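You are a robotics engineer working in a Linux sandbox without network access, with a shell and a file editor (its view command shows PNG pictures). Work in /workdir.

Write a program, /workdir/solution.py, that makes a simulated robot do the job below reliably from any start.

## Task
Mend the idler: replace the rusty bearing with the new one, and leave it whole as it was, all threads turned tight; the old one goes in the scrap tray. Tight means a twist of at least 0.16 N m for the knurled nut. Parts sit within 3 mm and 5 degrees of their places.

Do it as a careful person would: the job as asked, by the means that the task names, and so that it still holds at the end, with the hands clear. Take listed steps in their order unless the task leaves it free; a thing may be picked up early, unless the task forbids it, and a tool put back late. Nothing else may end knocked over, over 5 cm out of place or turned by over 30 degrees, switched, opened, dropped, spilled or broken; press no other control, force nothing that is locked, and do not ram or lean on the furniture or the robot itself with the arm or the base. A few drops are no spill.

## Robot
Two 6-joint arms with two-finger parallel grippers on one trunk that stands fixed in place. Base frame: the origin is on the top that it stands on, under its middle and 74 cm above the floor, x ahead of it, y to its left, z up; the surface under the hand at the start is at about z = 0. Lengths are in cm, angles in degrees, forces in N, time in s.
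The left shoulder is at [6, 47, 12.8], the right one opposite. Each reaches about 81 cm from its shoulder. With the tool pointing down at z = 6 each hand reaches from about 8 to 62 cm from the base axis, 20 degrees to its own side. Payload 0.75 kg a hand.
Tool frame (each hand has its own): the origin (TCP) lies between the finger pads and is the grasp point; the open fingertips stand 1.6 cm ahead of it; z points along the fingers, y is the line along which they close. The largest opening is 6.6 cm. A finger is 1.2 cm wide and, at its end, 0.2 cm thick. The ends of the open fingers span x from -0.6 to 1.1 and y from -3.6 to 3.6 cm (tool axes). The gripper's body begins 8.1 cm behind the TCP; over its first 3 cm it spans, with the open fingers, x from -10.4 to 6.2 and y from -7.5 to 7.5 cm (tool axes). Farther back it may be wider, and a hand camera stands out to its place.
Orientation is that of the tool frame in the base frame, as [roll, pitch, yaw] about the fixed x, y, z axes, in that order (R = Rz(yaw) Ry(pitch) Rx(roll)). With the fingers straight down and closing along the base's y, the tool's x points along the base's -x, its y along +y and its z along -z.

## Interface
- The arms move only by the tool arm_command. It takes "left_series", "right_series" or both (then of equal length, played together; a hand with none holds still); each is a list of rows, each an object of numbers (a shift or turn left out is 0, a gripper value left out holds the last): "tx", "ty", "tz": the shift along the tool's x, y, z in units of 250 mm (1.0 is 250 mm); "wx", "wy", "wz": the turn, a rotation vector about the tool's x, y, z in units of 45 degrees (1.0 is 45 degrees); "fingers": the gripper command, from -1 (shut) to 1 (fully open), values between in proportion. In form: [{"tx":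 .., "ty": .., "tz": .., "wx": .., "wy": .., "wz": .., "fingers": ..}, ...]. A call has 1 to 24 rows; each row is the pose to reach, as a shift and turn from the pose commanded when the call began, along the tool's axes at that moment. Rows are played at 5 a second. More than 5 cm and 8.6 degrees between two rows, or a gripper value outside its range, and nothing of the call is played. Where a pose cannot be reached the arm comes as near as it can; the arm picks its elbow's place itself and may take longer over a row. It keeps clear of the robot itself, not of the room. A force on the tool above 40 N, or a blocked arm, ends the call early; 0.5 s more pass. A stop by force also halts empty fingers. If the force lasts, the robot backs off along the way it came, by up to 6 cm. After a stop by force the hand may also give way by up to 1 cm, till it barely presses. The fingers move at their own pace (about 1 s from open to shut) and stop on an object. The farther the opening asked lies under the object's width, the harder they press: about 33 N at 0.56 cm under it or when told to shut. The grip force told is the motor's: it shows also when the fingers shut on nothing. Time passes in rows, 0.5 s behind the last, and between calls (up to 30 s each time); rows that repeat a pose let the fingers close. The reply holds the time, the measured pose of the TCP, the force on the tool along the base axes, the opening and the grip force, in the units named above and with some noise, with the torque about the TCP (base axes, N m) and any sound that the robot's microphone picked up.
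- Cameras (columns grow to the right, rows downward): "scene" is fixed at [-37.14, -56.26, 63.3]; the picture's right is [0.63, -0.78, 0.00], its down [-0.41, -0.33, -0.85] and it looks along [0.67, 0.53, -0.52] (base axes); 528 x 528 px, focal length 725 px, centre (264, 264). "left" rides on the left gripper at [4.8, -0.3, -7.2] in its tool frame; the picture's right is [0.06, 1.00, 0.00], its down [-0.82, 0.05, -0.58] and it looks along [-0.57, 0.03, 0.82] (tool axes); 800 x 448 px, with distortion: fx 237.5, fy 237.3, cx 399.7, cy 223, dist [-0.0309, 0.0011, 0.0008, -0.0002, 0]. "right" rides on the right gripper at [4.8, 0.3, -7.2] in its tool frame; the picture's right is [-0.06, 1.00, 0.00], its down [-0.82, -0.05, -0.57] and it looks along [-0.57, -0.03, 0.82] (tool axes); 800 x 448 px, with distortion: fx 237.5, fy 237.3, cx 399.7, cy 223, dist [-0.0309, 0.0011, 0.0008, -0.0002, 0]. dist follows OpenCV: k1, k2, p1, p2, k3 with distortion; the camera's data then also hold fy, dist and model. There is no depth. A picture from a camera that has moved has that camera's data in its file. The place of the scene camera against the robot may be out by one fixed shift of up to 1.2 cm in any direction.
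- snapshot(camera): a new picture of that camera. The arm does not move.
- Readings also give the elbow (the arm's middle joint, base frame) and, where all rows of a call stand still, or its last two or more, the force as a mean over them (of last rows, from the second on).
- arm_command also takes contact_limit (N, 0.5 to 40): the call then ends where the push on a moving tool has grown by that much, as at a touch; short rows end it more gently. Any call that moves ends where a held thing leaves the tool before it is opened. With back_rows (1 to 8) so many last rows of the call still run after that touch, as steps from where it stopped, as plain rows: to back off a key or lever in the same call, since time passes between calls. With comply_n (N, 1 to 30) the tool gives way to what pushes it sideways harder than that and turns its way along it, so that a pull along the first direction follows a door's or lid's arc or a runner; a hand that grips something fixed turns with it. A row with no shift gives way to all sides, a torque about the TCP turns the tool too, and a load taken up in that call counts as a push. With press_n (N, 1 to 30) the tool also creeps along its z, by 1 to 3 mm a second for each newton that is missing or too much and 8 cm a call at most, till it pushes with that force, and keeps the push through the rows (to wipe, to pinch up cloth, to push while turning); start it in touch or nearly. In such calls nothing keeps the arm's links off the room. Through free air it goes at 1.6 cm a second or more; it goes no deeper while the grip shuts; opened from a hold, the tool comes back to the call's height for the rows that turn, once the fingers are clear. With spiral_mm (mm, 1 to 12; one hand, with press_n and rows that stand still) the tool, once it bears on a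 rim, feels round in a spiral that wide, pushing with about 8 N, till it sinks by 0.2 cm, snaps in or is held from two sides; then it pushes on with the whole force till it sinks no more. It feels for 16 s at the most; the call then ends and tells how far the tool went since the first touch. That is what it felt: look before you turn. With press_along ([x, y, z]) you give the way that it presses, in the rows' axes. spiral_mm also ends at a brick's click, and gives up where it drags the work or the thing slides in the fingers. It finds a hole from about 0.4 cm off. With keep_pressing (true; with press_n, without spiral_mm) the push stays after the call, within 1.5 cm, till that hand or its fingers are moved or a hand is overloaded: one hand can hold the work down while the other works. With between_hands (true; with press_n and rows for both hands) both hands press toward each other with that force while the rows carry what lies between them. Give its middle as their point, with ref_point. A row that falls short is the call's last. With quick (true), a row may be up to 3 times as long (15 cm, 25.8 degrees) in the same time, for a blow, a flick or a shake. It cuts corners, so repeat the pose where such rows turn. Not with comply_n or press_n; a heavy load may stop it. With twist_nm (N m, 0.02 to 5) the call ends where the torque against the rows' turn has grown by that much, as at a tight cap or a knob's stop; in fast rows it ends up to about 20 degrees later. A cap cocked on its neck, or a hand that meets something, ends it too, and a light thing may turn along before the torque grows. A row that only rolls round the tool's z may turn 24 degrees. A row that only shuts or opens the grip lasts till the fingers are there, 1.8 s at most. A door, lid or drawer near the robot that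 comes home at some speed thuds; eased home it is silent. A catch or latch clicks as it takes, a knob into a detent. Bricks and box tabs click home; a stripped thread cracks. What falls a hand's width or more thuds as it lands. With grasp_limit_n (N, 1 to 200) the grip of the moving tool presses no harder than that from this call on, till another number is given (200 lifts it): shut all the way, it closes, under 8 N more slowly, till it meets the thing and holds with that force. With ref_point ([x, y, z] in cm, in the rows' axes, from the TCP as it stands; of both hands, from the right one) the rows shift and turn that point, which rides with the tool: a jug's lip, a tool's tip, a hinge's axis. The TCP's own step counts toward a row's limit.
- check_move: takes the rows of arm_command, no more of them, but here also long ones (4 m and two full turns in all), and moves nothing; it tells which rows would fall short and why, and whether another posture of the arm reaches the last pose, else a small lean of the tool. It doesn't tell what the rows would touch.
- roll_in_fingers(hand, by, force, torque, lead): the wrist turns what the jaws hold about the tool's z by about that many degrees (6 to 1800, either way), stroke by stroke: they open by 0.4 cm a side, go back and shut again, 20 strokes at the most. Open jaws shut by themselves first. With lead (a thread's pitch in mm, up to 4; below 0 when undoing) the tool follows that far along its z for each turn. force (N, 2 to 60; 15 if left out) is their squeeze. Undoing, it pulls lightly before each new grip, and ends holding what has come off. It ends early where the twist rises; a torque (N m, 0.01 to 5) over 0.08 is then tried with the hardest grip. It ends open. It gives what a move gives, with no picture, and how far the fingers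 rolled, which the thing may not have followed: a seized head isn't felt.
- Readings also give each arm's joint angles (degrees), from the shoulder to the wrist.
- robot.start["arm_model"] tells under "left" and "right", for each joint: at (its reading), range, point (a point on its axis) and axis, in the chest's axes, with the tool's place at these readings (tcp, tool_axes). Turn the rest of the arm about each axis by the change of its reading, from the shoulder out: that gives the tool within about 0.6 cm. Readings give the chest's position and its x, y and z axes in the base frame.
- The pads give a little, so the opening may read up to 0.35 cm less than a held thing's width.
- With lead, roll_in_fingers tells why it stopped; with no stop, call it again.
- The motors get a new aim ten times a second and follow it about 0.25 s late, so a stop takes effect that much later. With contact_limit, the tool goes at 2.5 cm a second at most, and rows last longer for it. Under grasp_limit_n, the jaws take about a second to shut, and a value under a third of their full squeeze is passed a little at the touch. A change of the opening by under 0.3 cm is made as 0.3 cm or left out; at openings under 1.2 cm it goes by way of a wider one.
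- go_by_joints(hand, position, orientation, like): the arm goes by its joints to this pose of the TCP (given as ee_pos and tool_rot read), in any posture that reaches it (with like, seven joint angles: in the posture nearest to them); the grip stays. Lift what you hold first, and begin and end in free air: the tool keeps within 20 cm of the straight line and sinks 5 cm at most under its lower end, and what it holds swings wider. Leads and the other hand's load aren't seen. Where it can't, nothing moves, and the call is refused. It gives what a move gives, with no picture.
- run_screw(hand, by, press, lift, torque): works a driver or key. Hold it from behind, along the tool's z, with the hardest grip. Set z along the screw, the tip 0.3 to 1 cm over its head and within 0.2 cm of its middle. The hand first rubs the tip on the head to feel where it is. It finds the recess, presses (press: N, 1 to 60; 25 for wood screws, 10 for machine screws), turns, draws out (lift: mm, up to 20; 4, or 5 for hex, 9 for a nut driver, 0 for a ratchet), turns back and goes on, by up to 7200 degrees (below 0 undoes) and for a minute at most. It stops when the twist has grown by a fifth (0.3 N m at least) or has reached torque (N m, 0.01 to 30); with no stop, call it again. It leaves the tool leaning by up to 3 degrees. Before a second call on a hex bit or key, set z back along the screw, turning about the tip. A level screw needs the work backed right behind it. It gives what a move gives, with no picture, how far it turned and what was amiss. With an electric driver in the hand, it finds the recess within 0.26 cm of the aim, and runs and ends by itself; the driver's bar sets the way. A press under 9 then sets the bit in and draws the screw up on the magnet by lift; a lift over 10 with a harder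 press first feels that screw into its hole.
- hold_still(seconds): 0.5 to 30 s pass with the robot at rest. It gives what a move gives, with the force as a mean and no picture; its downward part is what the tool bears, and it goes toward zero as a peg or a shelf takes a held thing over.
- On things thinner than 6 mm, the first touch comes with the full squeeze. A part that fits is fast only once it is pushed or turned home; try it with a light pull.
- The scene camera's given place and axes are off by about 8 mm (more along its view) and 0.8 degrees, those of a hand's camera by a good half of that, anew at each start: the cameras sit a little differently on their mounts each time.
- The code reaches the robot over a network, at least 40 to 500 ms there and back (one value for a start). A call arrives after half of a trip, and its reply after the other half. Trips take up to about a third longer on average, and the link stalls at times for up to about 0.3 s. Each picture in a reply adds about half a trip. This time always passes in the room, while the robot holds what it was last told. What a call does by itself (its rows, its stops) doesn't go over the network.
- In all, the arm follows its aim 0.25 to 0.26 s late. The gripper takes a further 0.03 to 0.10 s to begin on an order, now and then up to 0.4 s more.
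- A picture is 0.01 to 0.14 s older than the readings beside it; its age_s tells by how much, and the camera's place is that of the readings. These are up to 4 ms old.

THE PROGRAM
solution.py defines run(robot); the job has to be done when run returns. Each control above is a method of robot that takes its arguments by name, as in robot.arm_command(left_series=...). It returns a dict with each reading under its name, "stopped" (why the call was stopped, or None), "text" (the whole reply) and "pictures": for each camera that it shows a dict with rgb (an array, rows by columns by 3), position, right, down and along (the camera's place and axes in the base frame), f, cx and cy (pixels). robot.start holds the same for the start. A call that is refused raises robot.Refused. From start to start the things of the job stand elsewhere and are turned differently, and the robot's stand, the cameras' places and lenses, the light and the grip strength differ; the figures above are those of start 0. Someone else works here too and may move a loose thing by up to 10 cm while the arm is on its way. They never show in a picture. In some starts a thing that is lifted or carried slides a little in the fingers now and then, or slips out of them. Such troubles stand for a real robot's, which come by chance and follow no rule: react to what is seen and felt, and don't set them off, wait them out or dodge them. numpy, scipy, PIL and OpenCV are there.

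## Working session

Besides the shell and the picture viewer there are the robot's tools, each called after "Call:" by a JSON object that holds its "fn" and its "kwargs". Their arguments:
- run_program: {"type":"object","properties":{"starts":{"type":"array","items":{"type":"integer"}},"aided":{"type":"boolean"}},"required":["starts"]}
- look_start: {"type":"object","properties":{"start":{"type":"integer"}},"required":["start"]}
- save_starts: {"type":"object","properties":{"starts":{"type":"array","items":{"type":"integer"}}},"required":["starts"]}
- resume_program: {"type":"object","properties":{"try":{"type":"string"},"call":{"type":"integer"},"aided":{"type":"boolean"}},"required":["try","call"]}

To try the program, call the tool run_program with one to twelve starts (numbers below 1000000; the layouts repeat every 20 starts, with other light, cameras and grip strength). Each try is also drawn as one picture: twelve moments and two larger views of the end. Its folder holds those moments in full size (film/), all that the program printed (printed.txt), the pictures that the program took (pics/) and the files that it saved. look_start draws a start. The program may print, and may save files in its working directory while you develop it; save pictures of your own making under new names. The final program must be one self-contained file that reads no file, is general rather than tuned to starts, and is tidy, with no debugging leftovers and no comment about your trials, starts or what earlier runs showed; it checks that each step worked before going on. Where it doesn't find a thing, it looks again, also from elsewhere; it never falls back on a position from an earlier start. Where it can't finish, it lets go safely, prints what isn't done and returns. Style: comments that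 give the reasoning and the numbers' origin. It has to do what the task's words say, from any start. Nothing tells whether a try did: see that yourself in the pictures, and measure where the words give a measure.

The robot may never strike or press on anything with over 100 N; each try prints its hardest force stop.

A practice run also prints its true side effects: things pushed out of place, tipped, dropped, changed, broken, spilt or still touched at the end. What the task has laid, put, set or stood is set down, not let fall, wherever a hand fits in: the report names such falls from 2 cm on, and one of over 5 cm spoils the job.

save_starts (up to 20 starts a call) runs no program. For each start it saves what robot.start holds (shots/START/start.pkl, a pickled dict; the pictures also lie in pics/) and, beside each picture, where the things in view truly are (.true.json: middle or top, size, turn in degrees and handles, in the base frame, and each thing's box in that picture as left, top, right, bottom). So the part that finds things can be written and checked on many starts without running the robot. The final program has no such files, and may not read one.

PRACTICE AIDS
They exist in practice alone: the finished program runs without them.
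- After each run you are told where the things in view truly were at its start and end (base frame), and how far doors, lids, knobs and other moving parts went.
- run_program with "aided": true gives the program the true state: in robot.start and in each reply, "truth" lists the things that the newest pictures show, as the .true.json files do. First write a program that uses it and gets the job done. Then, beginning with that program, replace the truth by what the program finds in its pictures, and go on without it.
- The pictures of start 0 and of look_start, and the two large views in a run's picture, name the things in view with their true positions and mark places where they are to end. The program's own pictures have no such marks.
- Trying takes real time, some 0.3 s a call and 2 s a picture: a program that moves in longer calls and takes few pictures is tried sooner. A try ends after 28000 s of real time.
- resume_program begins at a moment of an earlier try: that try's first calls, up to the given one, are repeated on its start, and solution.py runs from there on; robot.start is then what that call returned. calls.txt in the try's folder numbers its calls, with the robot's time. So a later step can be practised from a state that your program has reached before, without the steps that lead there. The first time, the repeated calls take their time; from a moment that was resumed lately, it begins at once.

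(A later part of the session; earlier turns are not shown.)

```bash
cd /workdir && sed -n 520,1000p solution.py
```

```text
    REACH = 59.7  # shoulder to wrist; nearer to 60.6, where the elbow is straight, fine moves go astray

    def __init__(self, robot, side):
        self.robot, self.side = robot, side
        self.home = pose(pointing_down(180), [35, .8 * SHOULDER[side][1], 28])  # over everything, out of the way
        self.part = self.held = None  # what the jaws hold, and its pose in the hand
        self.first_opening = self.first_held = None  # as they were when the jaws shut
        self.lost = None  # a part that has slipped out and is yet to be traced
        self.anchor = self.sighted_at = None
        self.load = 0.
        self.lean_back = 17  # keeps the elbow over the arm's foot; a wall may stand right behind that
        self.way = np.array([0, 1, 1, 0, 0, 0.])
        self.take(robot.start)
        self.resync()
        self.mount = inv(read_pose(robot.start, side)) @ Picture(robot.start['pictures'][side]).told
        self.errors = np.zeros(19)
        self.errors[9] = .15
        self.doubt = np.diag(np.r_[1, .5, .5, 2.2, 2.2, 2.2, .35, .35, .1, .15, self.POSTURE, 0, 0, 0] ** 2)

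    # Where things are

    def tool(self, errors=None):
        e = self.errors if errors is None else errors
        M = forward(self.side, self.q + e[:6]) @ pose(None, TIP + [0, 0, e[9]])
        return pose(twist(e[10:16])[:3, :3] @ M[:3, :3], M[:3, 3] + e[10:13])

    def lens(self, errors=None):
        e = self.errors if errors is None else errors
        return twist(np.r_[0, 0, 0, e[6:9]]) @ pose(None, -TIP) @ self.mount

    def camera(self, errors=None):
        return self.tool(errors) @ self.lens(errors)

    def held_height(self):
        return (self.tool() @ self.held)[2, 3]

    def bracket(self, errors=None):
        e = self.errors if errors is None else errors
        return self.anchor @ pose(rz(e[18]), [e[16], e[17], 0])

    def expect_bracket(self, M):
        """Starts afresh from a rough pose of the bracket."""
        self.anchor = M
        self.errors[16:] = self.doubt[16:] = self.doubt[:, 16:] = 0
        self.doubt[16:, 16:] = np.diag([2., 2, 6]) ** 2

    def on_shaft(self, z):
        return pose(None, self.bracket()[:3, 3] + [0, 0, z])

    def joints_for(self, M):
        e = self.errors
        M = pose(twist(e[10:16])[:3, :3].T @ M[:3, :3], M[:3, 3] - e[10:13])
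        return backward(self.side, M @ pose(None, -TIP - [0, 0, e[9]])) - e[:6]

    def heading(self, place):
        """The yaw at which the wrist is in the middle of its roll."""
        return azimuth(SHOULDER[self.side][:2] - place[:2])

    def distance(self, place):
        return norm(SHOULDER[self.side][:2] - place[..., :2], axis=-1)

    def behind_post(self, place):
        """The post stands 47 cm from the shoulder: an arm stretched that far has to stay ahead of it."""
        return (self.distance(place) > 36) & (place[..., 0] < 6)

    def reaches(self, M, spare=0.):
        _, shoulder, elbow = self.joints_for(M)[:3]
        stretch = (UPPER_ARM + FOREARM) * np.cos(np.radians(elbow - KINK) / 2)
        return shoulder > -self.lean_back and elbow > KINK and stretch < self.REACH - spare

    def leaned_in(self, M, spare=0.):
        """M, turned about the fingertips as far as it takes to reach it."""
        axis = rz(self.heading(M[:3, 3])) @ [0, 1 if self.distance(M[:3, 3]) > 35 else -1, 0]
        for tilt in np.arange(0, 46, .25):
            leaned = pose(twist(np.r_[0, 0, 0, tilt * axis])[:3, :3] @ M[:3, :3], M[:3, 3])
            if self.reaches(leaned, spare):
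                return leaned
        raise Trouble(f'the {self.side} arm cannot reach {np.round(M[:3, 3])}')

    # Seeing

    def snap(self):
        picture = Picture(self.robot.snapshot(camera=self.side)['pictures'][self.side])
        picture.blank_fingers(self.mount, self.opening)
        return picture

    def sight(self, picture, cylinders, moved=.03, start=None):
        """Updates `errors` from the bracket's plate, which may have slid by about
        `moved` since it was last seen. Tells whether the plate was found."""
        if self.sighted_at is not None:
            # What was learnt about one posture fades over some 25 cm of travel.
            keep = np.exp(-.03 - norm(gap(self.sighted_at, self.tool()) * [1, 1, 1, .2, .2, .2]) / 25)
            fade = np.r_[np.ones(10), np.full(6, keep), np.ones(3)]
            self.errors, self.doubt = self.errors * fade, self.doubt * np.outer(fade, fade)
            self.doubt[10:16, 10:16] += np.diag(self.POSTURE ** 2) * (1 - keep ** 2)
        self.sighted_at = self.tool()
        doubt = self.doubt + np.diag(np.r_[np.zeros(16), moved, moved, 8 * moved] ** 2)

        def expected(errors):
            return inv(self.camera(errors)) @ self.bracket(errors)

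        guess = expected(self.errors)
        J = np.array([gap(guess, expected(self.errors + e * 1e-3)) / 1e-3 for e in np.eye(19)]).T
        S = J @ doubt @ J.T
        start, spans = (guess, (6, 3, 2)) if start is None else (start, (10, 6, 3, 2))
        M, information, found = fit_plate(picture, start, guess, inv(S), spans, cylinders)
        if found:
            gain = doubt @ J.T @ inv(S)
            for _ in range(3):
                self.errors = self.errors + gain @ gap(expected(self.errors), M)
            self.doubt = doubt - gain @ (S - inv(inv(S) + information)) @ gain.T
        return found

    # Commands

    def take(self, reply):
        self.q = backward(self.side, read_pose(reply, self.side))
        self.opening, self.stopped = reply[self.side + '_opening'], reply.get('stopped')
        self.twist = reply[self.side + '_wrist_torque'][2]

    def check_grip(self):
        """The jaws close in when a part slips out. After the pulley they may stop on its washer, 0.25 narrower."""
        if self.part and self.opening < self.first_opening - (.15 if self.part is STACK else .5):
            self.lost, self.part, self.load = self.part, None, 0.
            if self.lost is STACK and self.opening > WASHER.width - .3:
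                self.hold(WASHER, self.held @ pose(None, [0, 0, WASHER.seat - STACK.seat]))
            raise Trouble(f'the {self.lost.name} slipped out of the {self.side} hand')

    def give(self, q):
        """Degrees by which the joints give way to 1 N pulling the hand down."""
        return np.degrees(jacobian(self.side, q)[2]) / 100 / self.SPRING

    def lag(self, q, way):
        """Command minus reading, measured in slow moves of each joint both ways."""
        back = np.array([-.16, -1.4 - 1.6 * np.sin(np.radians(q[1] + KINK)), -.85, -.17, -.25, -.22])
        forth = np.array([.16, -.12, .08, .17, .25, .22])
        return (back + forth) / 2 + way * (forth - back) / 2 + self.load * self.give(q)

    def resync(self):
        self.command = self.q + self.lag(self.q, self.way)

    def call(self, rows, **options):
        try:
            self.take(self.robot.arm_command(**{self.side + '_series': rows}, **options))
        except self.robot.Refused as refusal:
            raise Trouble(f'a move was refused ({refusal})') from refusal
        if self.stopped:
            self.way[:3] = 0
            self.resync()
            if 'blocked' in self.stopped and self.q[1] < -9:
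                self.lean_back = min(self.lean_back, -self.q[1] - 4)
        self.check_grip()

    def send(self, commands, quick=False):
        """Plays joint commands, with rows put between where a step would be refused."""
        path, last = [], self.command
        for q in commands:
            step = gap(forward(self.side, last), forward(self.side, q))
            count = int(max(norm(step[:3]) / 4.5, norm(step[3:]) / (24 if quick else 8))) + 1
            path += list(np.linspace(last, q, count + 1)[1:])
            last = q
        for first in range(0, len(path), 24):
            origin = forward(self.side, self.command)
            steps = [gap(origin, forward(self.side, q)) / [25, 25, 25, 45, 45, 45] for q in path[first:first + 24]]
            self.command = path[first:first + 24][-1]
            self.call([dict(zip(('tx', 'ty', 'tz', 'wx', 'wy', 'wz'), step.tolist())) for step in steps], quick=quick)
            if self.stopped:
                return
        if np.abs(self.command - self.q).max() > 8:
            self.resync()

    def play(self, poses, free=True):
        """Takes the fingertips through these poses, leaning the hand where it must. In free
        air, a miss at the end means that the command is not where it was thought to be."""
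        commands, last, command, travel = [], self.q, self.command, np.zeros(6)
        for M in poses:
            q = self.joints_for(self.leaned_in(M))
            q[5] = np.clip(last[5] + wrap(q[5] - last[5]), -ROLL_LIMIT, ROLL_LIMIT)
            moves = np.abs(q - last) > .02
            way = np.where(moves, np.sign(q - last), self.way)
            travel = np.where(way == self.way, travel, 0) + np.abs(q - last) * moves
            self.way, last = way, np.where(moves, q, last)
            command = np.where(moves, q + self.lag(q, way), command)
            command[2] = max(command[2], KINK + 6)
            commands.append(command)
        self.send(commands + [command])
        if free and not self.stopped:
            miss = self.q + self.lag(self.q, self.way) - self.command
            self.command = np.clip(self.command + miss * (travel > .3) * np.where(np.abs(miss) > .5, .8, .3),
                                   self.q + self.lag(self.q, -1) - .5, self.q + self.lag(self.q, 1) + .5)

    def line(self, A, B, step):
        """Poses from A to B, easing in and out. The roll goes the way round that
        stays within the wrist's range."""
        rolls = [self.joints_for(M)[5] for M in (A, B)]
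        A, B = A @ pose(rz(-rolls[0])), B @ pose(rz(-rolls[1]))
        d = gap(A, B)
        count = int(max(norm(d[:3]) / step, (norm(d[3:]) + abs(rolls[1] - rolls[0])) / 7)) + 1
        shares = np.arange(1, count + 1) / count
        if count > 2:
            shares = np.r_[.4 / count, shares[:-1], 1 - .45 / count, 1 - .15 / count, 1]
        return [A @ twist(d * k) @ pose(rz(rolls[0] + k * (rolls[1] - rolls[0]))) for k in shares]

    def move(self, goal, step=1., free=True):
        self.play(self.line(self.tool(), goal, step), free)

    def rise(self, dz, step=1.):
        self.move(raised(self.tool(), dz), step)

    def settle(self, goal, level=.05, upright=.12):
        """Nudges the fingertips to within `level` sideways and `upright` in height, unless something bars them."""
        goal, stops = self.leaned_in(goal), 0
        for _ in range(9):
            miss = gap(self.tool(), goal)
            if stops > 1 or (norm(miss[:2]) < level and abs(miss[2]) < upright and norm(miss[3:5]) < 15 * level):
                return
            self.nudge(goal, upright)
            stops += bool(self.stopped)

    def nudge(self, goal, upright):
        """Each joint that is stirred adds scatter, more so if it has to turn back,
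        so the set of joints with the least expected miss is chosen."""
        weight = np.array([1, 1, .06 / upright, .08, .08, .03])
        J, now = jacobian(self.side, self.q) * weight[:, None], self.tool()
        miss = np.r_[goal[:3, 3] - now[:3, 3], rotvec(goal @ inv(now))] * weight
        options = []
        for choice in range(1, 64):
            used, d = (choice >> np.arange(6) & 1) > 0, np.zeros(6)
            d[used] = np.linalg.solve(J[:, used].T @ J[:, used] + 3e-4 * np.eye(used.sum()), J[:, used].T @ miss)
            scatter = np.where(np.sign(d) == self.way, 1, 1.5) * [.06, .09, .1, .07, .12, .1] * used
            options.append((norm(J @ d - miss) ** 2 + norm(J * scatter) ** 2, choice, d))
        d = min(options)[2]
        way = np.where(d != 0, np.sign(d), self.way)
        change = .85 * d + .9 * (self.lag(self.q, way) - self.lag(self.q, self.way))
        self.way = way
        # A degree beyond the friction is some 15 N, should the hand be against something.
        least, most = self.q + d + self.lag(self.q, -1) - 1, self.q + d + self.lag(self.q, 1) + 1
        self.send([np.clip(self.command + k * change, least, most) for k in (.7, 1, 1)])

    def lower(self, goal):
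        """Goes down to the goal in steps. Tells whether something bore the hand first."""
        z = self.tool()[2, 3]
        while z > goal[2, 3] + .01:
            z = max(z - .15, goal[2, 3])
            self.play([at_height(goal, z)], free=False)
            if self.stopped or self.tool()[2, 3] > z + .22:
                return True
        return False

    def press(self, newtons, drop=0., aside=(0, 0)):
        """Goes down by `drop` and bears on what is there, or below 0 pulls up. The elbow does it, as
        the forearm is about level at the nut. The shoulder is left to its friction, so it can't creep."""
        q = self.q.copy()
        q[[2, 4]] += np.linalg.pinv(jacobian(self.side, q)[:3, [2, 4]]) @ [*aside, -drop]
        self.way = np.array([0, 0, np.sign(newtons), 0, np.sign(q[4] - self.q[4]), 0])
        self.send([q + self.lag(q, self.way) - newtons * self.give(q)] * 2)

    def roll(self, by, step=20., **options):
        """Turns the last joint alone, clockwise from above, and tells how far it went."""
        before = self.q[5]
        by = np.clip(before + by, -ROLL_LIMIT, ROLL_LIMIT) - before
        count = min(int(abs(by) / step) + 1, 23)
        self.command = self.command + [0, 0, 0, 0, 0, by]
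        self.way[5] = np.sign(by)
        self.call([dict(wz=float(by * min(k / count, 1) / 45)) for k in range(1, count + 2)], **options)
        return self.q[5] - before

    def jaws(self, width, **options):
        """At full stretch the joints' friction alone can read as 40 N, which halts the jaws."""
        for _ in range(4):
            self.call([dict(fingers=float(np.clip(width / 3.3 - 1, -1, 1)))] * 3, **options)
            if not self.stopped:
                return
        raise Trouble(f'the {self.side} jaws do not move')

    def grip(self, part, M, newtons):
        """Shuts on a part at M, and tells whether the jaws stopped at its width."""
        self.jaws(0, grasp_limit_n=newtons)
        if abs(self.opening - part.width) > .19:
            return False
        # The jaws centre the part and square it along their y.
        D = inv(self.tool()) @ M
        self.hold(part, pose(np.diag([1., -1, -1]) @ ry(azimuth([-D[2, 2], D[0, 2]])), D[:3, 3] * [1, 0, 1]))
        return True

    def hold(self, part, held):
        self.part, self.held, self.first_held, self.first_opening = part, held, held, self.opening

    def release(self, width):
        self.part = None
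        self.jaws(width)
        self.load = 0.

    def let_go(self, width):
        """Takes the push off the hand first, so that it doesn't jump as the jaws open."""
        self.load = 0.
        self.way[1:3] = 0
        self.send([self.q + self.lag(self.q, self.way)] * 2)
        self.release(width)


# ----------------------------------------------------------------- the bench

class Bench:
    """What lies where on the table, and how the hands look at it and move over it."""
    CELL, EXTENT = .5, 70  # the map of the table, centred on the robot

    def __init__(self, robot):
        self.arms = [Arm(robot, side) for side in SHOULDER]
        self.mounted = {part: part.seat for part in (OLD, STACK, NUT)}  # on the shaft, with their heights
        self.lying = {}  # loose parts, with their last known poses
        cells = int(2 * self.EXTENT / self.CELL) + 1
        self.wood, self.paper = np.zeros((2, cells, cells), bool)
        self.leaflet, self.walls = np.full((2, cells, cells), 99.)  # distances from them, below 0 behind them
        # The first pictures are a few cm out, which is enough to tell the hands where to look.
        # An arm may hide a thing from any one camera.
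        self.scene_eye = robot.start['pictures']['scene']['position']
        pictures = [Picture(data) for data in robot.start['pictures'].values()]
        idler, self.tray, self.board = (best([self.spot_slab(p, p.told, slab, (10, 0), 50) for p in pictures], -1)
                                        for slab in (PLATE, TRAY, BOARD))
        self.main, self.helper = self.by_distance(idler)
        self.main.expect_bracket(idler)

    def by_distance(self, M):
        return sorted(self.arms, key=lambda arm: arm.distance(M[:3, 3]))

    def other(self, arm):
        return self.arms[arm is self.arms[0]]

    def in_reach(self, arm, M):
        """Within 61 cm of its shoulder a hand gets to the table leaning by 11 degrees at most."""
        return arm.distance(M[:3, 3]) < 61 or arm is self.by_distance(M)[0]

    # Keeping clear

    def cell(self, P):
        index = np.round((np.asarray(P)[..., :2] + self.EXTENT) / self.CELL).astype(int).clip(0, len(self.wood) - 1)
        return index[..., 1], index[..., 0]

    def chart(self, picture, camera):
        """Adds a picture to the map. The leaflet is a large pale patch where no view
        shows wood. As the views differ a little, it comes out about 1 cm too small."""
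        tones, seen, _ = picture.plan(inv(camera), 0, self.EXTENT, self.CELL)
        self.wood |= seen & painted(tones, 'wood')
        self.paper |= seen & painted(tones, 'grey') & (tones[0] > -.3)
        card = cv2.morphologyEx(np.uint8(self.paper & ~self.wood), cv2.MORPH_CLOSE, np.ones((9, 9)))
        card = cv2.morphologyEx(card, cv2.MORPH_OPEN, np.ones((21, 21))) > 0
        if card.any():
            self.leaflet = (distance_transform_edt(~card) - distance_transform_edt(card)) * self.CELL - 1

    def chart_walls(self):
        """A wall may stand wherever the wood ends, except toward the scene camera. The map is good to 2 cm."""
        wood = cv2.morphologyEx(np.uint8(self.wood), cv2.MORPH_OPEN, np.ones((9, 9)))
        table = max(cv2.findContours(wood, cv2.RETR_EXTERNAL, cv2.CHAIN_APPROX_SIMPLE)[0], key=cv2.contourArea)
        hull = cv2.convexHull(np.int32(np.vstack([table[:, 0], self.cell(self.scene_eye)[::-1]])))
        self.walls = distance_transform_edt(cv2.fillConvexPoly(0 * wood, hull, 1)) * self.CELL - 2

    def cylinders(self):
        """What stands on the plate, as (radius, from, to)."""
        return SHAFT + [(r, z + a, z + b) for part, z in self.mounted.items() for r, a, b in part.solid]

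    def obstacles(self, but=None):
        """Rounded boxes as (frame, half length, half width, corner radius, top)."""
        bracket = self.main.bracket()
        boxes = [(np.eye(4), 0, 0, 5.2, 5), (np.eye(4), 0, 0, 4.4, 11)]  # foot and clamp of the robot's post
        boxes += [(pose(None, at * [1, 1, 0]), 0, 0, 11, 14) for at in SHOULDER.values()]  # the arms' feet
        boxes += [(bracket, *PLATE.half, 0, PLATE.top)] + [(bracket, 0, 0, r, top) for r, _, top in self.cylinders()]
        boxes += [(self.board, *BOARD.half, 0, BOARD.top), (self.board, 0, 0, *PEG)]
        for k in range(4):  # the tray's walls
            out, half = np.roll(TRAY.half, k)
            boxes.append((self.tray @ pose(rz(90 * k)) @ pose(None, [out - .2, 0, 0]), .2, half, 0, TRAY.top))
        for part, M in self.lying.items():
            if not but or part.name != but.name:
                boxes += [(pose(None, [*M[:2, 3], 0]), 0, 0, r, M[2, 3] + top) for r, _, top in part.solid]
        return boxes

    @staticmethod
    def from_post(P):
        """Distance from the robot's post, which leans back by 15 degrees."""
        return np.hypot(P[:, 0] + .27 * (P[:, 2] - 6), P[:, 1]) - 3.5

    def clearance(self, P, boxes):
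        """Distance from each point to the nearest obstacle."""
        # The leaflet, 27 cm high, faces the robot and leans back by half its height; a third is counted on.
        from_leaflet = np.where(P[:, 2] < 29, self.leaflet[self.cell(P - P[:, 2:] * [1 / 3, 0, 0])], 99)
        least = np.min([from_leaflet, self.walls[self.cell(P)], self.from_post(P)], 0)
        for frame, length, width, radius, top in boxes:
            beside = norm(np.maximum(np.abs(carry(inv(frame), P)[:, :2]) - [length, width], 0), axis=1) - radius
            least = np.minimum(least, np.maximum(beside, P[:, 2] - top))
        return least

    @staticmethod
    def hand(opening):
        """Points on the hand, from the fingertips: fingers, rail, the housings at both sides, and wrist."""
        finger = (0, .2, .5), (-1.5, 1, .9), (-3, 1.7, 1.4), (-6, 3.4, 2.2)
        housings = (-10.8, -9.6), (-8.5, -9.6), (-6, -9.6), (4, -7.5), (6, -7.5)
        half = [(x, opening / 2 + out, z) for z, out, wide in finger for x in (-wide, wide)]
        half += [(x, y, -9.6) for x in (-3, 0, 3) for y in (2.5, 5, 7.5)]
        half += [(x, y, z) for x, z in housings for y in (.8, 2.4)]
        half += [(x, y, z) for x, y in ((-5, 0), (-3.5, 3.5), (0, 5), (3.5, 3.5), (5, 0)) for z in (-15, -22)]
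        return np.vstack([half, np.multiply(half, [1, -1, 1])])

    def room(self, arm, poses):
        """The least clearance of the hand and what it holds over these poses."""
        P = self.hand(arm.opening)
        if arm.part:
            P = np.vstack([P] + [carry(arm.held, circle(k * arm.part.solid[0][0], 0, 10)[0]) for k in (.3, 1)])
        return self.clearance(np.vstack([carry(M, P) for M in poses]), self.obstacles()).min()

    def go(self, arm, goal):
        """Up, across and down, no higher than it takes to clear everything. Where no height
        helps, as beside a wall, the hand turns on a detour by its resting place."""
        start, step, routes = arm.tool(), 1.5 if arm.part else 3, []
        lowest = min(max(start[2, 3], goal[2, 3]), 30)
        for z in np.arange(lowest, max(lowest, 27) + .5):
            up, over = (arm.leaned_in(at_height(M, max(z, M[2, 3]))) for M in (start, goal))
            routes.append((self.room(arm, arm.line(up, over, 1.5)), z, up, over))
            if routes[-1][0] > 1:
                break
        room, z, up, over = max(routes, key=lambda route: route[0])
        detour = [arm.home] * int(room < min(1, self.room(arm, [up, over]) - .5))
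        stops = [start] + [up] * int(z > start[2, 3] + .5) + detour + [over] * int(z > goal[2, 3] + .5) + [goal]
        arm.play([M for A, B in zip(stops, stops[1:]) for M in arm.line(A, B, step)])
        if norm(gap(arm.tool(), goal)[:3]) > .8 and not arm.stopped:
            arm.move(goal)
        if norm(gap(arm.tool(), goal)[:3]) > 2:
            raise Trouble(f'the {arm.side} arm did not get to {np.round(goal[:3, 3])}')

    def rest(self, arm):
        if norm(gap(arm.tool(), arm.home)[:3]) > 2:
            self.go(arm, arm.home)

    def withdraw(self):
        for arm in self.arms:
            self.rest(arm)

    def free_place(self, radius, arms, spared=None):
        """A patch of bare wood of this radius, near the idler, that these arms reach upright."""
        bare = cv2.morphologyEx(np.uint8(self.wood), cv2.MORPH_CLOSE, np.ones((7, 7)))  # knots are wood too
        P = np.array([[x, y, 0.] for x in range(50) for y in range(-45, 45)])
        boxes = [(*box[:4], 99) for box in self.obstacles()] + ([] if spared is None else [(spared, 0, 0, 4, 99)])
        room = np.minimum(distance_transform_edt(bare)[self.cell(P)] * self.CELL, self.clearance(P, boxes))
        from_shaft = norm(P - self.main.bracket()[:3, 3], axis=1)
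        cost = 10 * np.maximum(radius - room, 0) + np.maximum(radius + 3 - room, 0) + np.abs(from_shaft - 17) / 4
        cost += 2 * np.maximum(13 - self.clearance(P + [0, 0, 12], []), 0)  # up there the hand sticks out by 11 cm
        cost += np.maximum(20 - norm(P, axis=1), 0) / 2  # and the robot won't take it close to the post
        for arm in arms:
            reach, limit = arm.distance(P), 54 if arm is self.main else 59
            cost += 5 * np.maximum(reach - limit, 0) + np.maximum(reach - 46, 0) / 3 + np.maximum(28 - reach, 0)
            cost += 50 * arm.behind_post(P)
        return pose(None, P[cost.argmin()])

    def parking_place(self, part, arm):
        """Room for a part and the fingers, sparing the place where the hands pass things over."""
        return self.free_place(part.solid[0][0] + 3, [arm], self.free_place(5, self.arms))

    # Looking

    def view(self, arm, place, back, height, swing=0):
        """Takes a picture from `back` beside a place and `height` above the table,
        or from as near to that as the arm reaches and the hand has room."""
        for retreat, rise, turn in product((0, 6, 12), range(0, 48 - height, 3), (0, 30, -30, 60, -60)):
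            yaw = arm.heading(place) + swing + turn
            for out in back + retreat + np.array(sorted(range(-25, 40), key=abs)):
                # The picture begins 8 degrees behind the tool's axis, and the fingers 25 ahead of it.
                slant = azimuth([height + rise, out])
                axes = pointing_down(yaw, slant - np.clip(slant, 10, 18))
                goal = pose(axes, [*place[:2], height + rise] + rz(yaw) @ [out, 0, 0] - axes @ arm.lens()[:3, 3])
                if arm.reaches(goal, 3):
                    break
            if arm.reaches(goal, 3) and self.room(arm, [goal]) > 1.5 and not arm.behind_post(goal[:3, 3]):
                self.go(arm, goal)
                return arm.snap()
        raise Trouble(f'the {arm.side} hand has no view of {np.round(place)}')

    def sight(self, arm, moved=.03, picture=None):
        """Corrects the arm's pose against the bracket, and tells whether that was seen."""
        cylinders = self.cylinders()
        if arm.part is STACK:
            z = arm.held_height()
            cylinders += [(r, z + a, z + b) for r, a, b in STACK.solid]
```

```bash
cd /workdir && sed -n 1000,1420p solution.py
```

```text
            cylinders += [(r, z + a, z + b) for r, a, b in STACK.solid]
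        return arm.sight(picture or arm.snap(), cylinders, moved)

    def sight_widely(self, arm, picture, moved=0.):
        """The same, where the bracket may be some cm from where it is expected."""
        M = inv(arm.camera()) @ arm.bracket()
        _, shift = find_slab(picture, M, PLATE, 14, range(-16, 17, 2))
        return arm.sight(picture, self.cylinders(), moved, M @ shift)

    @staticmethod
    def spot_slab(picture, camera, slab, near, half):
        """Score and pose of the plate, the board or the tray within `half` of a place."""
        around, cell = pose(None, [*near[:2], 0]), .5 if half > 30 else .3
        _, M = find_slab(picture, inv(camera) @ around, slab, half, range(0, 180, 12), cell)
        score, fine = find_slab(picture, inv(camera) @ around @ M, slab, 13, range(-8, 9, 2))
        return score, around @ M @ fine

    def seek_slab(self, arm, slab, first):
        """Looks for a slab at `first`, then all over this arm's side of the table.
        One that is seen in full scores over 0.5, other things under 0.3."""
        side = np.sign(SHOULDER[arm.side][1])
        for place in [first[:2, 3]] + [np.array([x, side * y]) for y in (30, 10) for x in (28, 12, 40)]:
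            for _ in range(2):
                if arm.distance(place) > (85 if slab is PLATE else 66):
                    break
                picture = self.view(arm, place, 9, 32)
                score, M = self.spot_slab(picture, arm.camera(), slab, place, 30)
                if score > .35 and norm(M[:2, 3] - place) < 7:
                    return picture, M
                if score < .2:
                    break
                place = M[:2, 3]
        raise Trouble(f'the {slab.name} was not found')

    def locate_slab(self, slab, first):
        """The same with the nearer hand, and failing that with the other."""
        for arm in self.by_distance(first):
            self.rest(self.other(arm))
            with suppress(Trouble):
                picture, M = self.seek_slab(arm, slab, first)
                self.chart(picture, arm.camera())
                return M
        raise Trouble(f'the {slab.name} was not found')

    def find_bracket(self, arm):
        picture, M = self.seek_slab(arm, PLATE, self.main.bracket())
        arm.expect_bracket(M)
        return picture

    def locate_camera(self, arm):
        """Finds the camera's place on the gripper from the fingers, seen against bare wood."""
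        for x, share in (20, .5), (14, .4), (28, .6), (24, .3):
            picture = self.view(arm, np.array([x, share * SHOULDER[arm.side][1]]), 6, 30)
            mount = fit_fingers(picture, arm.mount, arm.opening)
            if mount is not None:
                arm.mount = mount
                return
        raise Trouble(f'the {arm.side} camera does not show the fingers')

    def calibrate(self, arm):
        """Three views of the bracket from different sides fix the arm's errors."""
        arm.release(6.6)
        self.locate_camera(arm)
        good = self.sight_widely(arm, self.find_bracket(arm))
        for swing in 40, -40, 0, 20, -20:
            picture = self.view(arm, arm.bracket()[:3, 3], 9, 26, swing)
            if self.sight_widely(arm, picture):
                self.chart(picture, arm.camera())
                good += 1
                if good == 3:
                    return
        raise Trouble(f'the {arm.side} hand could not be calibrated')

    def survey(self):
        """Calibrates both arms, finds the tray and the spare, and maps the table."""
        for arm in self.helper, self.main:
            self.rest(self.other(arm))
            self.calibrate(arm)
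            if arm is self.helper:
                self.main.expect_bracket(arm.bracket())
            self.chart(self.view(arm, np.array([16, SHOULDER[arm.side][1] / 3]), 6, 34), arm.camera())
        self.tray = self.locate_slab(TRAY, self.tray)
        self.board = self.locate_slab(BOARD, self.board)
        self.chart_walls()
        self.search(self.by_distance(self.board)[0], NEW, self.board[:3, 3])
        self.withdraw()
        self.main, self.helper = sorted(self.arms, key=lambda arm: arm.distance(arm.bracket()[:3, 3]))
        # Over the shaft the hand has to stay upright, however far that folds the arm.
        upright = self.main.on_shaft(18) @ pose(pointing_down(0))
        self.main.lean_back = max(self.main.lean_back, 2 - self.main.joints_for(upright)[1])

    def suspects(self, picture, camera, part, near, lone=False):
        """Where a picture shows the part's colour, with nothing known there or in the line of sight."""
        others = [M[:3, 3] for other, M in self.lying.items() if part not in (other, STACK)]
        boxes = self.obstacles(part)
        return [place for place in find_blobs(picture, camera, part, near, lone)
                if all(norm(place - other) > 2 for other in others)
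                and self.clearance(np.linspace(place + [0, 0, 1], camera[:3, 3], 12)[1:], boxes).min() > -1]

    def spot(self, picture, camera, part, near):
        """The ways in which a part may be lying near a place, as (share, pose)."""
        top, fits = part.solid[0][2], []
        for place in self.suspects(picture, camera, part, near):
            for guess in postures(part, place + [0, 0, top]):
                M, share = fit_part(picture, part, inv(camera) @ guess, (1, 1, .5, 15, 15, .01), .6)
                if -1.4 < upper_face(part, camera @ M)[2] - top < 2.2 and lean(camera @ M) < 50:
                    fits.append((share - lean(camera @ M) / 500, camera @ M))
        return fits

    @staticmethod
    def refit(picture, camera, part, M, search):
        """Fits a part whose axis is known. Gives its pose and the share of its edges found."""
        M, share = fit_part(picture, part, inv(camera) @ M, (1, 1, .4, .3, .3, .01), search)
        return camera @ M, share

    def posture(self, views, part, face):
        """A ring seen face-on doesn't show its slant, so the axis that suits
        all the views is taken. Gives None if the part isn't at this place."""
        def judge(shape, M, bonus=0.):
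            poses, shares = zip(*(self.refit(*view, shape, M, .8) for view in views))
            return np.mean(shares) + bonus, poses[-1]

        def options(shape, guesses, spread):
            return [judge(shape, camera @ fit_part(picture, shape, inv(camera) @ guess, spread, .8)[0])
                    for picture, camera in views for guess in guesses]

        fits = [judge(part, guess, .06) for guess in postures(part, face) if lean(guess) < 1]  # flat, when in doubt
        fits += options(part, postures(part, face), (1, 1, .5, 15, 15, .01))
        # Any straight edge would pass for a part on its edge, so that has to be a lone speck too.
        specks = [P for view in views for P in self.suspects(*view, part, face, True) if norm((P - face)[:2]) < 2]
        if specks and best(fits, .6) is None:
            fits += options(rims_of(part), on_edge(part, np.mean(specks, 0)), (.1, 1, 1, 15, 1, .01))
        return best(fits, .44 if specks else .55)

    def examine(self, arm, part, M):
        """A close look from two sides at a part that was seen at M."""
        face = upper_face(part, M)
        return self.posture([(self.view(arm, face, 7, 13, swing), arm.camera()) for swing in (-45, 45)], part, face)

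    def inspect(self, arm, part, place):
        """A look from three sides at something that may be the part."""
        views = []
        for swing in 0, 50, -50:
            views.append((self.view(arm, place, 6, 19, swing), arm.camera()))
            place = next((P for P in self.suspects(*views[-1], part, place, True) if norm(P - place) < 2.5), place)
        return self.posture(views, part, place + [0, 0, part.solid[0][2]])

    def sweep(self, arm, part, near):
        """Looks for a part at a place, then from there outward all over the arm's reach. Gives its pose or None."""
        def viewable(place):
            on_table = self.leaflet[self.cell(place)] > -3 and self.walls[self.cell(place)] > 0
            return on_table and arm.distance(place) > 14 and self.in_reach(arm, pose(None, place))

        grid = [np.array([x, y, 0]) for x in range(-7, 60, 14) for y in range(-63, 64, 14)]  # a picture spans 19 cm
        looks = [(near, 24, 0), (near, 20, 50), (near, 20, -50)]
        looks += [(place, 32, 0) for place in sorted(grid, key=lambda place: norm(place - near))]
        inspected = []
        for place, height, swing in (look for look in looks if viewable(look[0])):
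            with suppress(Trouble):  # a view that the arm doesn't get to is left out
                view = self.view(arm, place, 6, height, swing), arm.camera()
                fits = self.spot(*view, part, place)
                M = best(fits, part.share)
                doubtful = [upper_face(part, fit) - [0, 0, part.solid[0][2]] for share, fit in fits if share > .45]
                for suspect in filter(viewable, self.suspects(*view, part, place, True) + doubtful):
                    if M is None and all(norm(suspect - other) > 3 for other in inspected):
                        inspected.append(suspect)
                        M = self.inspect(arm, part, suspect)
                if M is not None:
                    return M

    def search(self, arm, part, near):
        """Finds a part that should lie near a place. It may have rolled to where only the other hand sees it."""
        M = self.sweep(arm, part, near)
        if M is None:
            self.rest(arm)
            M = self.sweep(self.other(arm), part, near)
            self.rest(self.other(arm))
        if M is None:
            raise Trouble(f'the {part.name} was not found')
        self.lying[part] = M
        return M

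    def washer_offset(self, picture, camera, M):
        """How far the washer is from its place on the pulley at M. None if it
        doesn't lie level there, or if the brass bush shows instead."""
        M = raised(self.refit(picture, camera, STACK, M, .5)[0], WASHER.seat - STACK.seat)
        washer, share = self.refit(picture, camera, WASHER, M, 1.5)
        pixels = picture.project(carry(inv(camera) @ washer, circle(1.2, .4, 20)[0]))
        _, _, yellow = picture.tones(picture.sample(pixels[None]))
        steel = np.percentile(yellow, 70) < 0  # steel has -0.4, brass 0.4
        return (washer - M)[:3, 3] if steel and share > .35 else None

    @staticmethod
    def measure_held(arm, picture=None):
        """Where the part sits in the hand: it can slide along x and z, and swing about y."""
        picture, part = picture or arm.snap(), NEW_HELD if arm.part is NEW else arm.part
        if part is not STACK:
            picture.blind[:] = 0  # its top is in front of the fingers
        M, share = fit_part(picture, part, inv(arm.lens()) @ arm.first_held, (.5, .05, .4, .7, 1.5, .01), .5)
        if share > .35:
            arm.held = arm.lens() @ M
        return share > .35

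    def height_on_shaft(self, part, moved):
        """The height of a part's underside on the shaft, or None if it isn't seen there."""
        arm, picture = self.main, self.main.snap()
        self.sight(arm, moved, picture)
        picture.blind[:] = 0
        fits = [fit_part(picture, part, inv(arm.camera()) @ arm.on_shaft(z), (.04, .04, .3, .5, .5, .01))
                for z in np.arange(part.seat, STUD_TOP + .2, .3)]
        M, share = max(fits, key=lambda fit: fit[1])
        return (arm.camera() @ M)[2, 3] if share > min(.4, part.share - .1) else None


# ------------------------------------------------------------------- the job

class Job(Bench):
    """Each step works from whatever state it finds, so after a mishap it is simply run again."""
    FULL_GRIP = 200  # lifts the limit on the grip, which leaves about 33 N
    STACK_WEIGHT = 3.6  # N
    OVER_NUT = 13  # fingertips at this height pass over the whole idler
    ANY_YAW, SIDEWAYS = np.arange(-150, 151, 15), np.r_[-120:-59:15, 60:121:15]  # from the arm's heading
    ANY_TILT = 0, -12, -24, -36  # leaning back, the hand keeps its body from what the camera faces
    LEANING_YAW = 30  # a hand that leans to gain reach turns no farther from that heading
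    STROKE, PITCH = 2 * ROLL_LIMIT, .125  # of the wrist, and of the stud's M8 thread
    TIGHT, WRIST_FRICTION = .16, .04  # N m

    # Picking up and setting down

    @staticmethod
    def grip_pose(part, M, yaw, tilt, aside):
        """The tool's pose to grip a part at M, its axis `aside` from the fingertips' middle.
        A ring that isn't upright is taken by the middle of its rim."""
        axes, (_, low, high) = pointing_down(yaw, tilt), part.solid[0]
        if M[2, 2] > .99 or part is STACK:
            return pose(axes, carry(M, [0, 0, part.grip]) + rz(yaw) @ [aside, 0, 0])
        middle = carry(M, [0, 0, (low + high) / 2])
        return pose(axes, middle + axes[:, 2] * (.5 if lean(M) > 60 else .1))

    @staticmethod
    def holding_at(arm, place, yaw):
        """The tool's pose that holds the part with its underside at `place`, as upright as the reach allows."""
        M = arm.leaned_in(pose(rz(yaw), place) @ inv(arm.held)) @ arm.held
        return pose(M[:3, :3], place) @ inv(arm.held)

    def roomiest(self, arm, part, yaws, tilts, tool_at, opening):
        """The yaw and tilt at which tool_at(yaw, tilt) has most room, and then the least roll.
        Where the hand has to lean to reach, the line that the jaws close along should stay level.
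        The robot keeps a margin of its own from the post, so more room counts there."""
        boxes, hand, options = self.obstacles(part), self.hand(opening), []
        for yaw, tilt in product(yaws, tilts):
            with suppress(Trouble):
                M = arm.leaned_in(tool_at(yaw, tilt), 2)
                P, (bend, roll) = carry(M, hand), np.abs(arm.joints_for(M)[4:])
                room = self.clearance(P, boxes)
                worth = np.minimum(room, 2.5).mean() * 8 + min(room.min(), 1.5) + min(self.from_post(P).min(), 6) / 2
                worth -= roll / 150 + 9 * (roll > 150 or bend < 15) + abs(tilt) / 50
                worth -= norm(gap(M, tool_at(yaw, tilt))[3:]) / 5 + 20 * abs(M[2, 1])
                if room.min() > -1.5:  # what the map may be out by
                    options.append((worth, yaw, tilt))
        if not options:
            raise Trouble(f'the {arm.side} hand has no room at the {part.name}')
        return max(options)[1:]

    def close_in(self, arm, part, M, yaws, tilts=(0,), aside=0.):
        """Brings the open jaws round a loose part at the best of these yaws and tilts. It may get moved,
        so it is looked at again at each stage of the way down. Gives its pose, or None if it has gone."""
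        def tool_at(yaw, tilt):
            return self.grip_pose(part, M, yaw, tilt, aside)

        opening = part.width + 1.6
        goal = arm.leaned_in(tool_at(*self.roomiest(arm, part, yaws, tilts, tool_at, opening)), 2)
        offset = goal[:3, 3] - M[:3, 3]
        arm.release(opening)
        self.go(arm, raised(goal, 5))
        for height in (5, 2.4, 0, 0):
            if height < 5:
                stage = raised(goal, height)
                arm.move(stage, .6)
                arm.settle(stage, *((.15, .3) if height else (.07, .12)))
                if norm(gap(arm.tool(), stage)[:3]) > 1:
                    raise Trouble(f'something keeps the {arm.side} hand from the {part.name}')
            M, share = self.refit(arm.snap(), arm.camera(), part, M, .8 if height else .3)
            goal = pose(goal[:3, :3], M[:3, 3] + offset)
            if share < .35:
                return None
            if height == 0 and norm(gap(arm.tool(), goal)[:3]) < .17:
                break
        return M

    def grasp(self, arm, part, yaws, tilts=(0,), aside=0.):
        """Grips a loose part, lifts it, and tells whether that worked."""
        M = self.close_in(arm, part, self.lying[part], yaws, tilts, aside)
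        if M is not None and arm.grip(part, M, self.FULL_GRIP):
            arm.load = self.STACK_WEIGHT * (part is STACK)
            del self.lying[part]
            arm.rise(2, .5)
            self.measure_held(arm)
            return True
        arm.release(part.width + 1.6)
        arm.rise(4)
        return False

    def pick(self, arm, part, aside=0., tilt=0.):
        """One attempt to pick up a loose part, or to put right what a fall has done to it."""
        arm.release(5)
        M = self.search(arm, part, self.lying[part][:3, 3])
        if not self.in_reach(arm, M):
            return
        cramped = self.clearance(raised(M, 12)[None, :3, 3], []) < 8  # by the post, a wall or the leaflet
        tilts = self.ANY_TILT if cramped else (tilt,)
        yaws = arm.heading(M[:3, 3]) + (np.zeros(1) if tilts[0] else self.ANY_YAW)
        if part is STACK and lean(M) > 4:
            return self.level_pulley(arm, M)
        if part is STACK:
            M = self.lying[part] = pose(None, M[:3, 3])
            for _ in range(3):
                offset = self.washer_offset(self.view(arm, M[:3, 3], 4, 20), arm.camera(), M)
                if offset is None:
                    return self.restack(arm, M)
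                if norm(offset[:2]) < .15:  # from about 0.25 on it would hang on the stud's tip
                    break
                self.centre_washer(arm, M, offset)
        elif lean(M) > 60:
            in_the_open = self.clearance(at_height(M, 0)[None, :3, 3], self.obstacles(part)) > 7
            return self.turn_upright(arm, part) if in_the_open else self.carry_clear(arm, part)
        else:
            M = self.examine(arm, part, M)
            if M is None:
                return
            self.lying[part] = M
            if M[2, 2] < 0:
                return self.turn_upright(arm, part, tilts if cramped else (0,))
            if lean(M) > 8:  # it leans on something: close along the line it rocks on
                yaws = azimuth(M[:2, 2]) + np.array([0, 180])
        self.grasp(arm, part, yaws, tilts, aside)

    def level_pulley(self, arm, pulley):
        """Stands a pulley that leans on something on the bare table."""
        if self.grasp(arm, STACK, azimuth(pulley[:2, 2]) + np.array([0, 180])):
            self.lay(arm, self.parking_place(STACK, arm))

    def centre_washer(self, arm, pulley, offset):
        """Shuts the jaws on a washer that has slid aside, with the hand on the pulley's axis."""
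        top = STACK._replace(grip=WASHER.seat - STACK.seat - .2, width=WASHER.width + 2 * norm(offset[:2]))
        if self.close_in(arm, top, pulley, azimuth(offset) + np.array([-90, 90])) is not None:
            arm.jaws(WASHER.width - .2)
        arm.release(5)
        arm.rise(3)

    def restack(self, arm, pulley):
        """Lays a washer that has jumped off back on the pulley."""
        self.lying.setdefault(WASHER, pulley)
        self.take(arm, WASHER)
        self.lay(arm, raised(pulley, WASHER.seat - STACK.seat))
        del self.lying[WASHER]

    def carry_clear(self, arm, part):
        """Takes a part that has rolled up to something by its faces, and stands it in the open."""
        M, edgewise = self.lying[part], rims_of(part)._replace(width=part.solid[0][2] - .17)
        M = self.close_in(arm, edgewise, M, azimuth(M[:2, 2]) + np.array([-90, 90]), self.ANY_TILT)
        if M is None or not arm.grip(edgewise, M, self.FULL_GRIP):
            arm.release(3)
            return arm.rise(4)
        arm.hold(part, inv(arm.tool()) @ M)
        del self.lying[part]
        arm.rise(2, .5)
        self.lay(arm, self.free_place(12, [arm]))

    def turn_upright(self, arm, part, tilts=(0,)):
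        """Rights a part that stands on its edge. A nut on its head is first carried into the open
        and stood on its edge. To turn a part it is gripped with the hand leaning one way and set
        down with it leaning the other, as far as the table lets it."""
        stages = [(tilts, 0), ([-35], 47), ([35], -35)] if lean(self.lying[part]) < 60 else [([20], -35)]
        for taking, leaving in stages:
            M = self.lying[part]
            yaws = [azimuth(M[:2, 2])] if lean(M) > 60 else arm.heading(M[:3, 3]) + self.ANY_YAW
            if not self.grasp(arm, part, yaws, taking):
                return
            self.lay(arm, self.free_place(12, [arm]), leaving)

    def take(self, arm, part, aside=0., tilt=0.):
        """Gets a loose part into this hand, by way of the other if it lies out of reach."""
        other = self.other(arm)
        for _ in range(8):
            if arm.part is part:
                return
            if arm.part or other.part:
                self.lay(arm if arm.part else other, self.free_place(5, self.arms))
            elif self.in_reach(arm, self.lying[part]):
                self.rest(other)
                self.pick(arm, part, aside, tilt)
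            else:
                self.rest(arm)
                self.pick(other, part)
        raise Trouble(f'the {part.name} could not be picked up')

    def take_upright(self, part, aside, tilt=0.):
        """A part that sits askew in the jaws is laid flat and taken again."""
        for _ in range(4):
            self.take(self.main, part, aside, tilt)
            if self.measure_held(self.main) and abs(lean(self.main.held) - tilt) < 4:
                return
            self.set_aside(part)
        raise Trouble(f'the {part.name} does not sit straight in the jaws')

    def lay(self, arm, M, tilt=0.):
        """Sets the held part down at M, lowering it until something bears it, and sees that it stays.
        One that is askew in the jaws is left to tip, from a hand that leans by `tilt`."""
        part, place = arm.part, M[:3, 3]
        rims = np.vstack([circle(radius, z, 12)[0] for radius, *ends in part.solid for z in ends])

        def attitude(yaw, tilt):
            if arm.held[2, 2] > -.99 and part is not STACK:
                return pose(pointing_down(yaw, tilt), place)
            return self.holding_at(arm, place, yaw)

        def touching():
            goal = arm.leaned_in(attitude(yaw, tilt), 2)
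            return raised(goal, place[2] - min(goal[2, 3], carry(goal @ arm.held, rims)[:, 2].min()))
```

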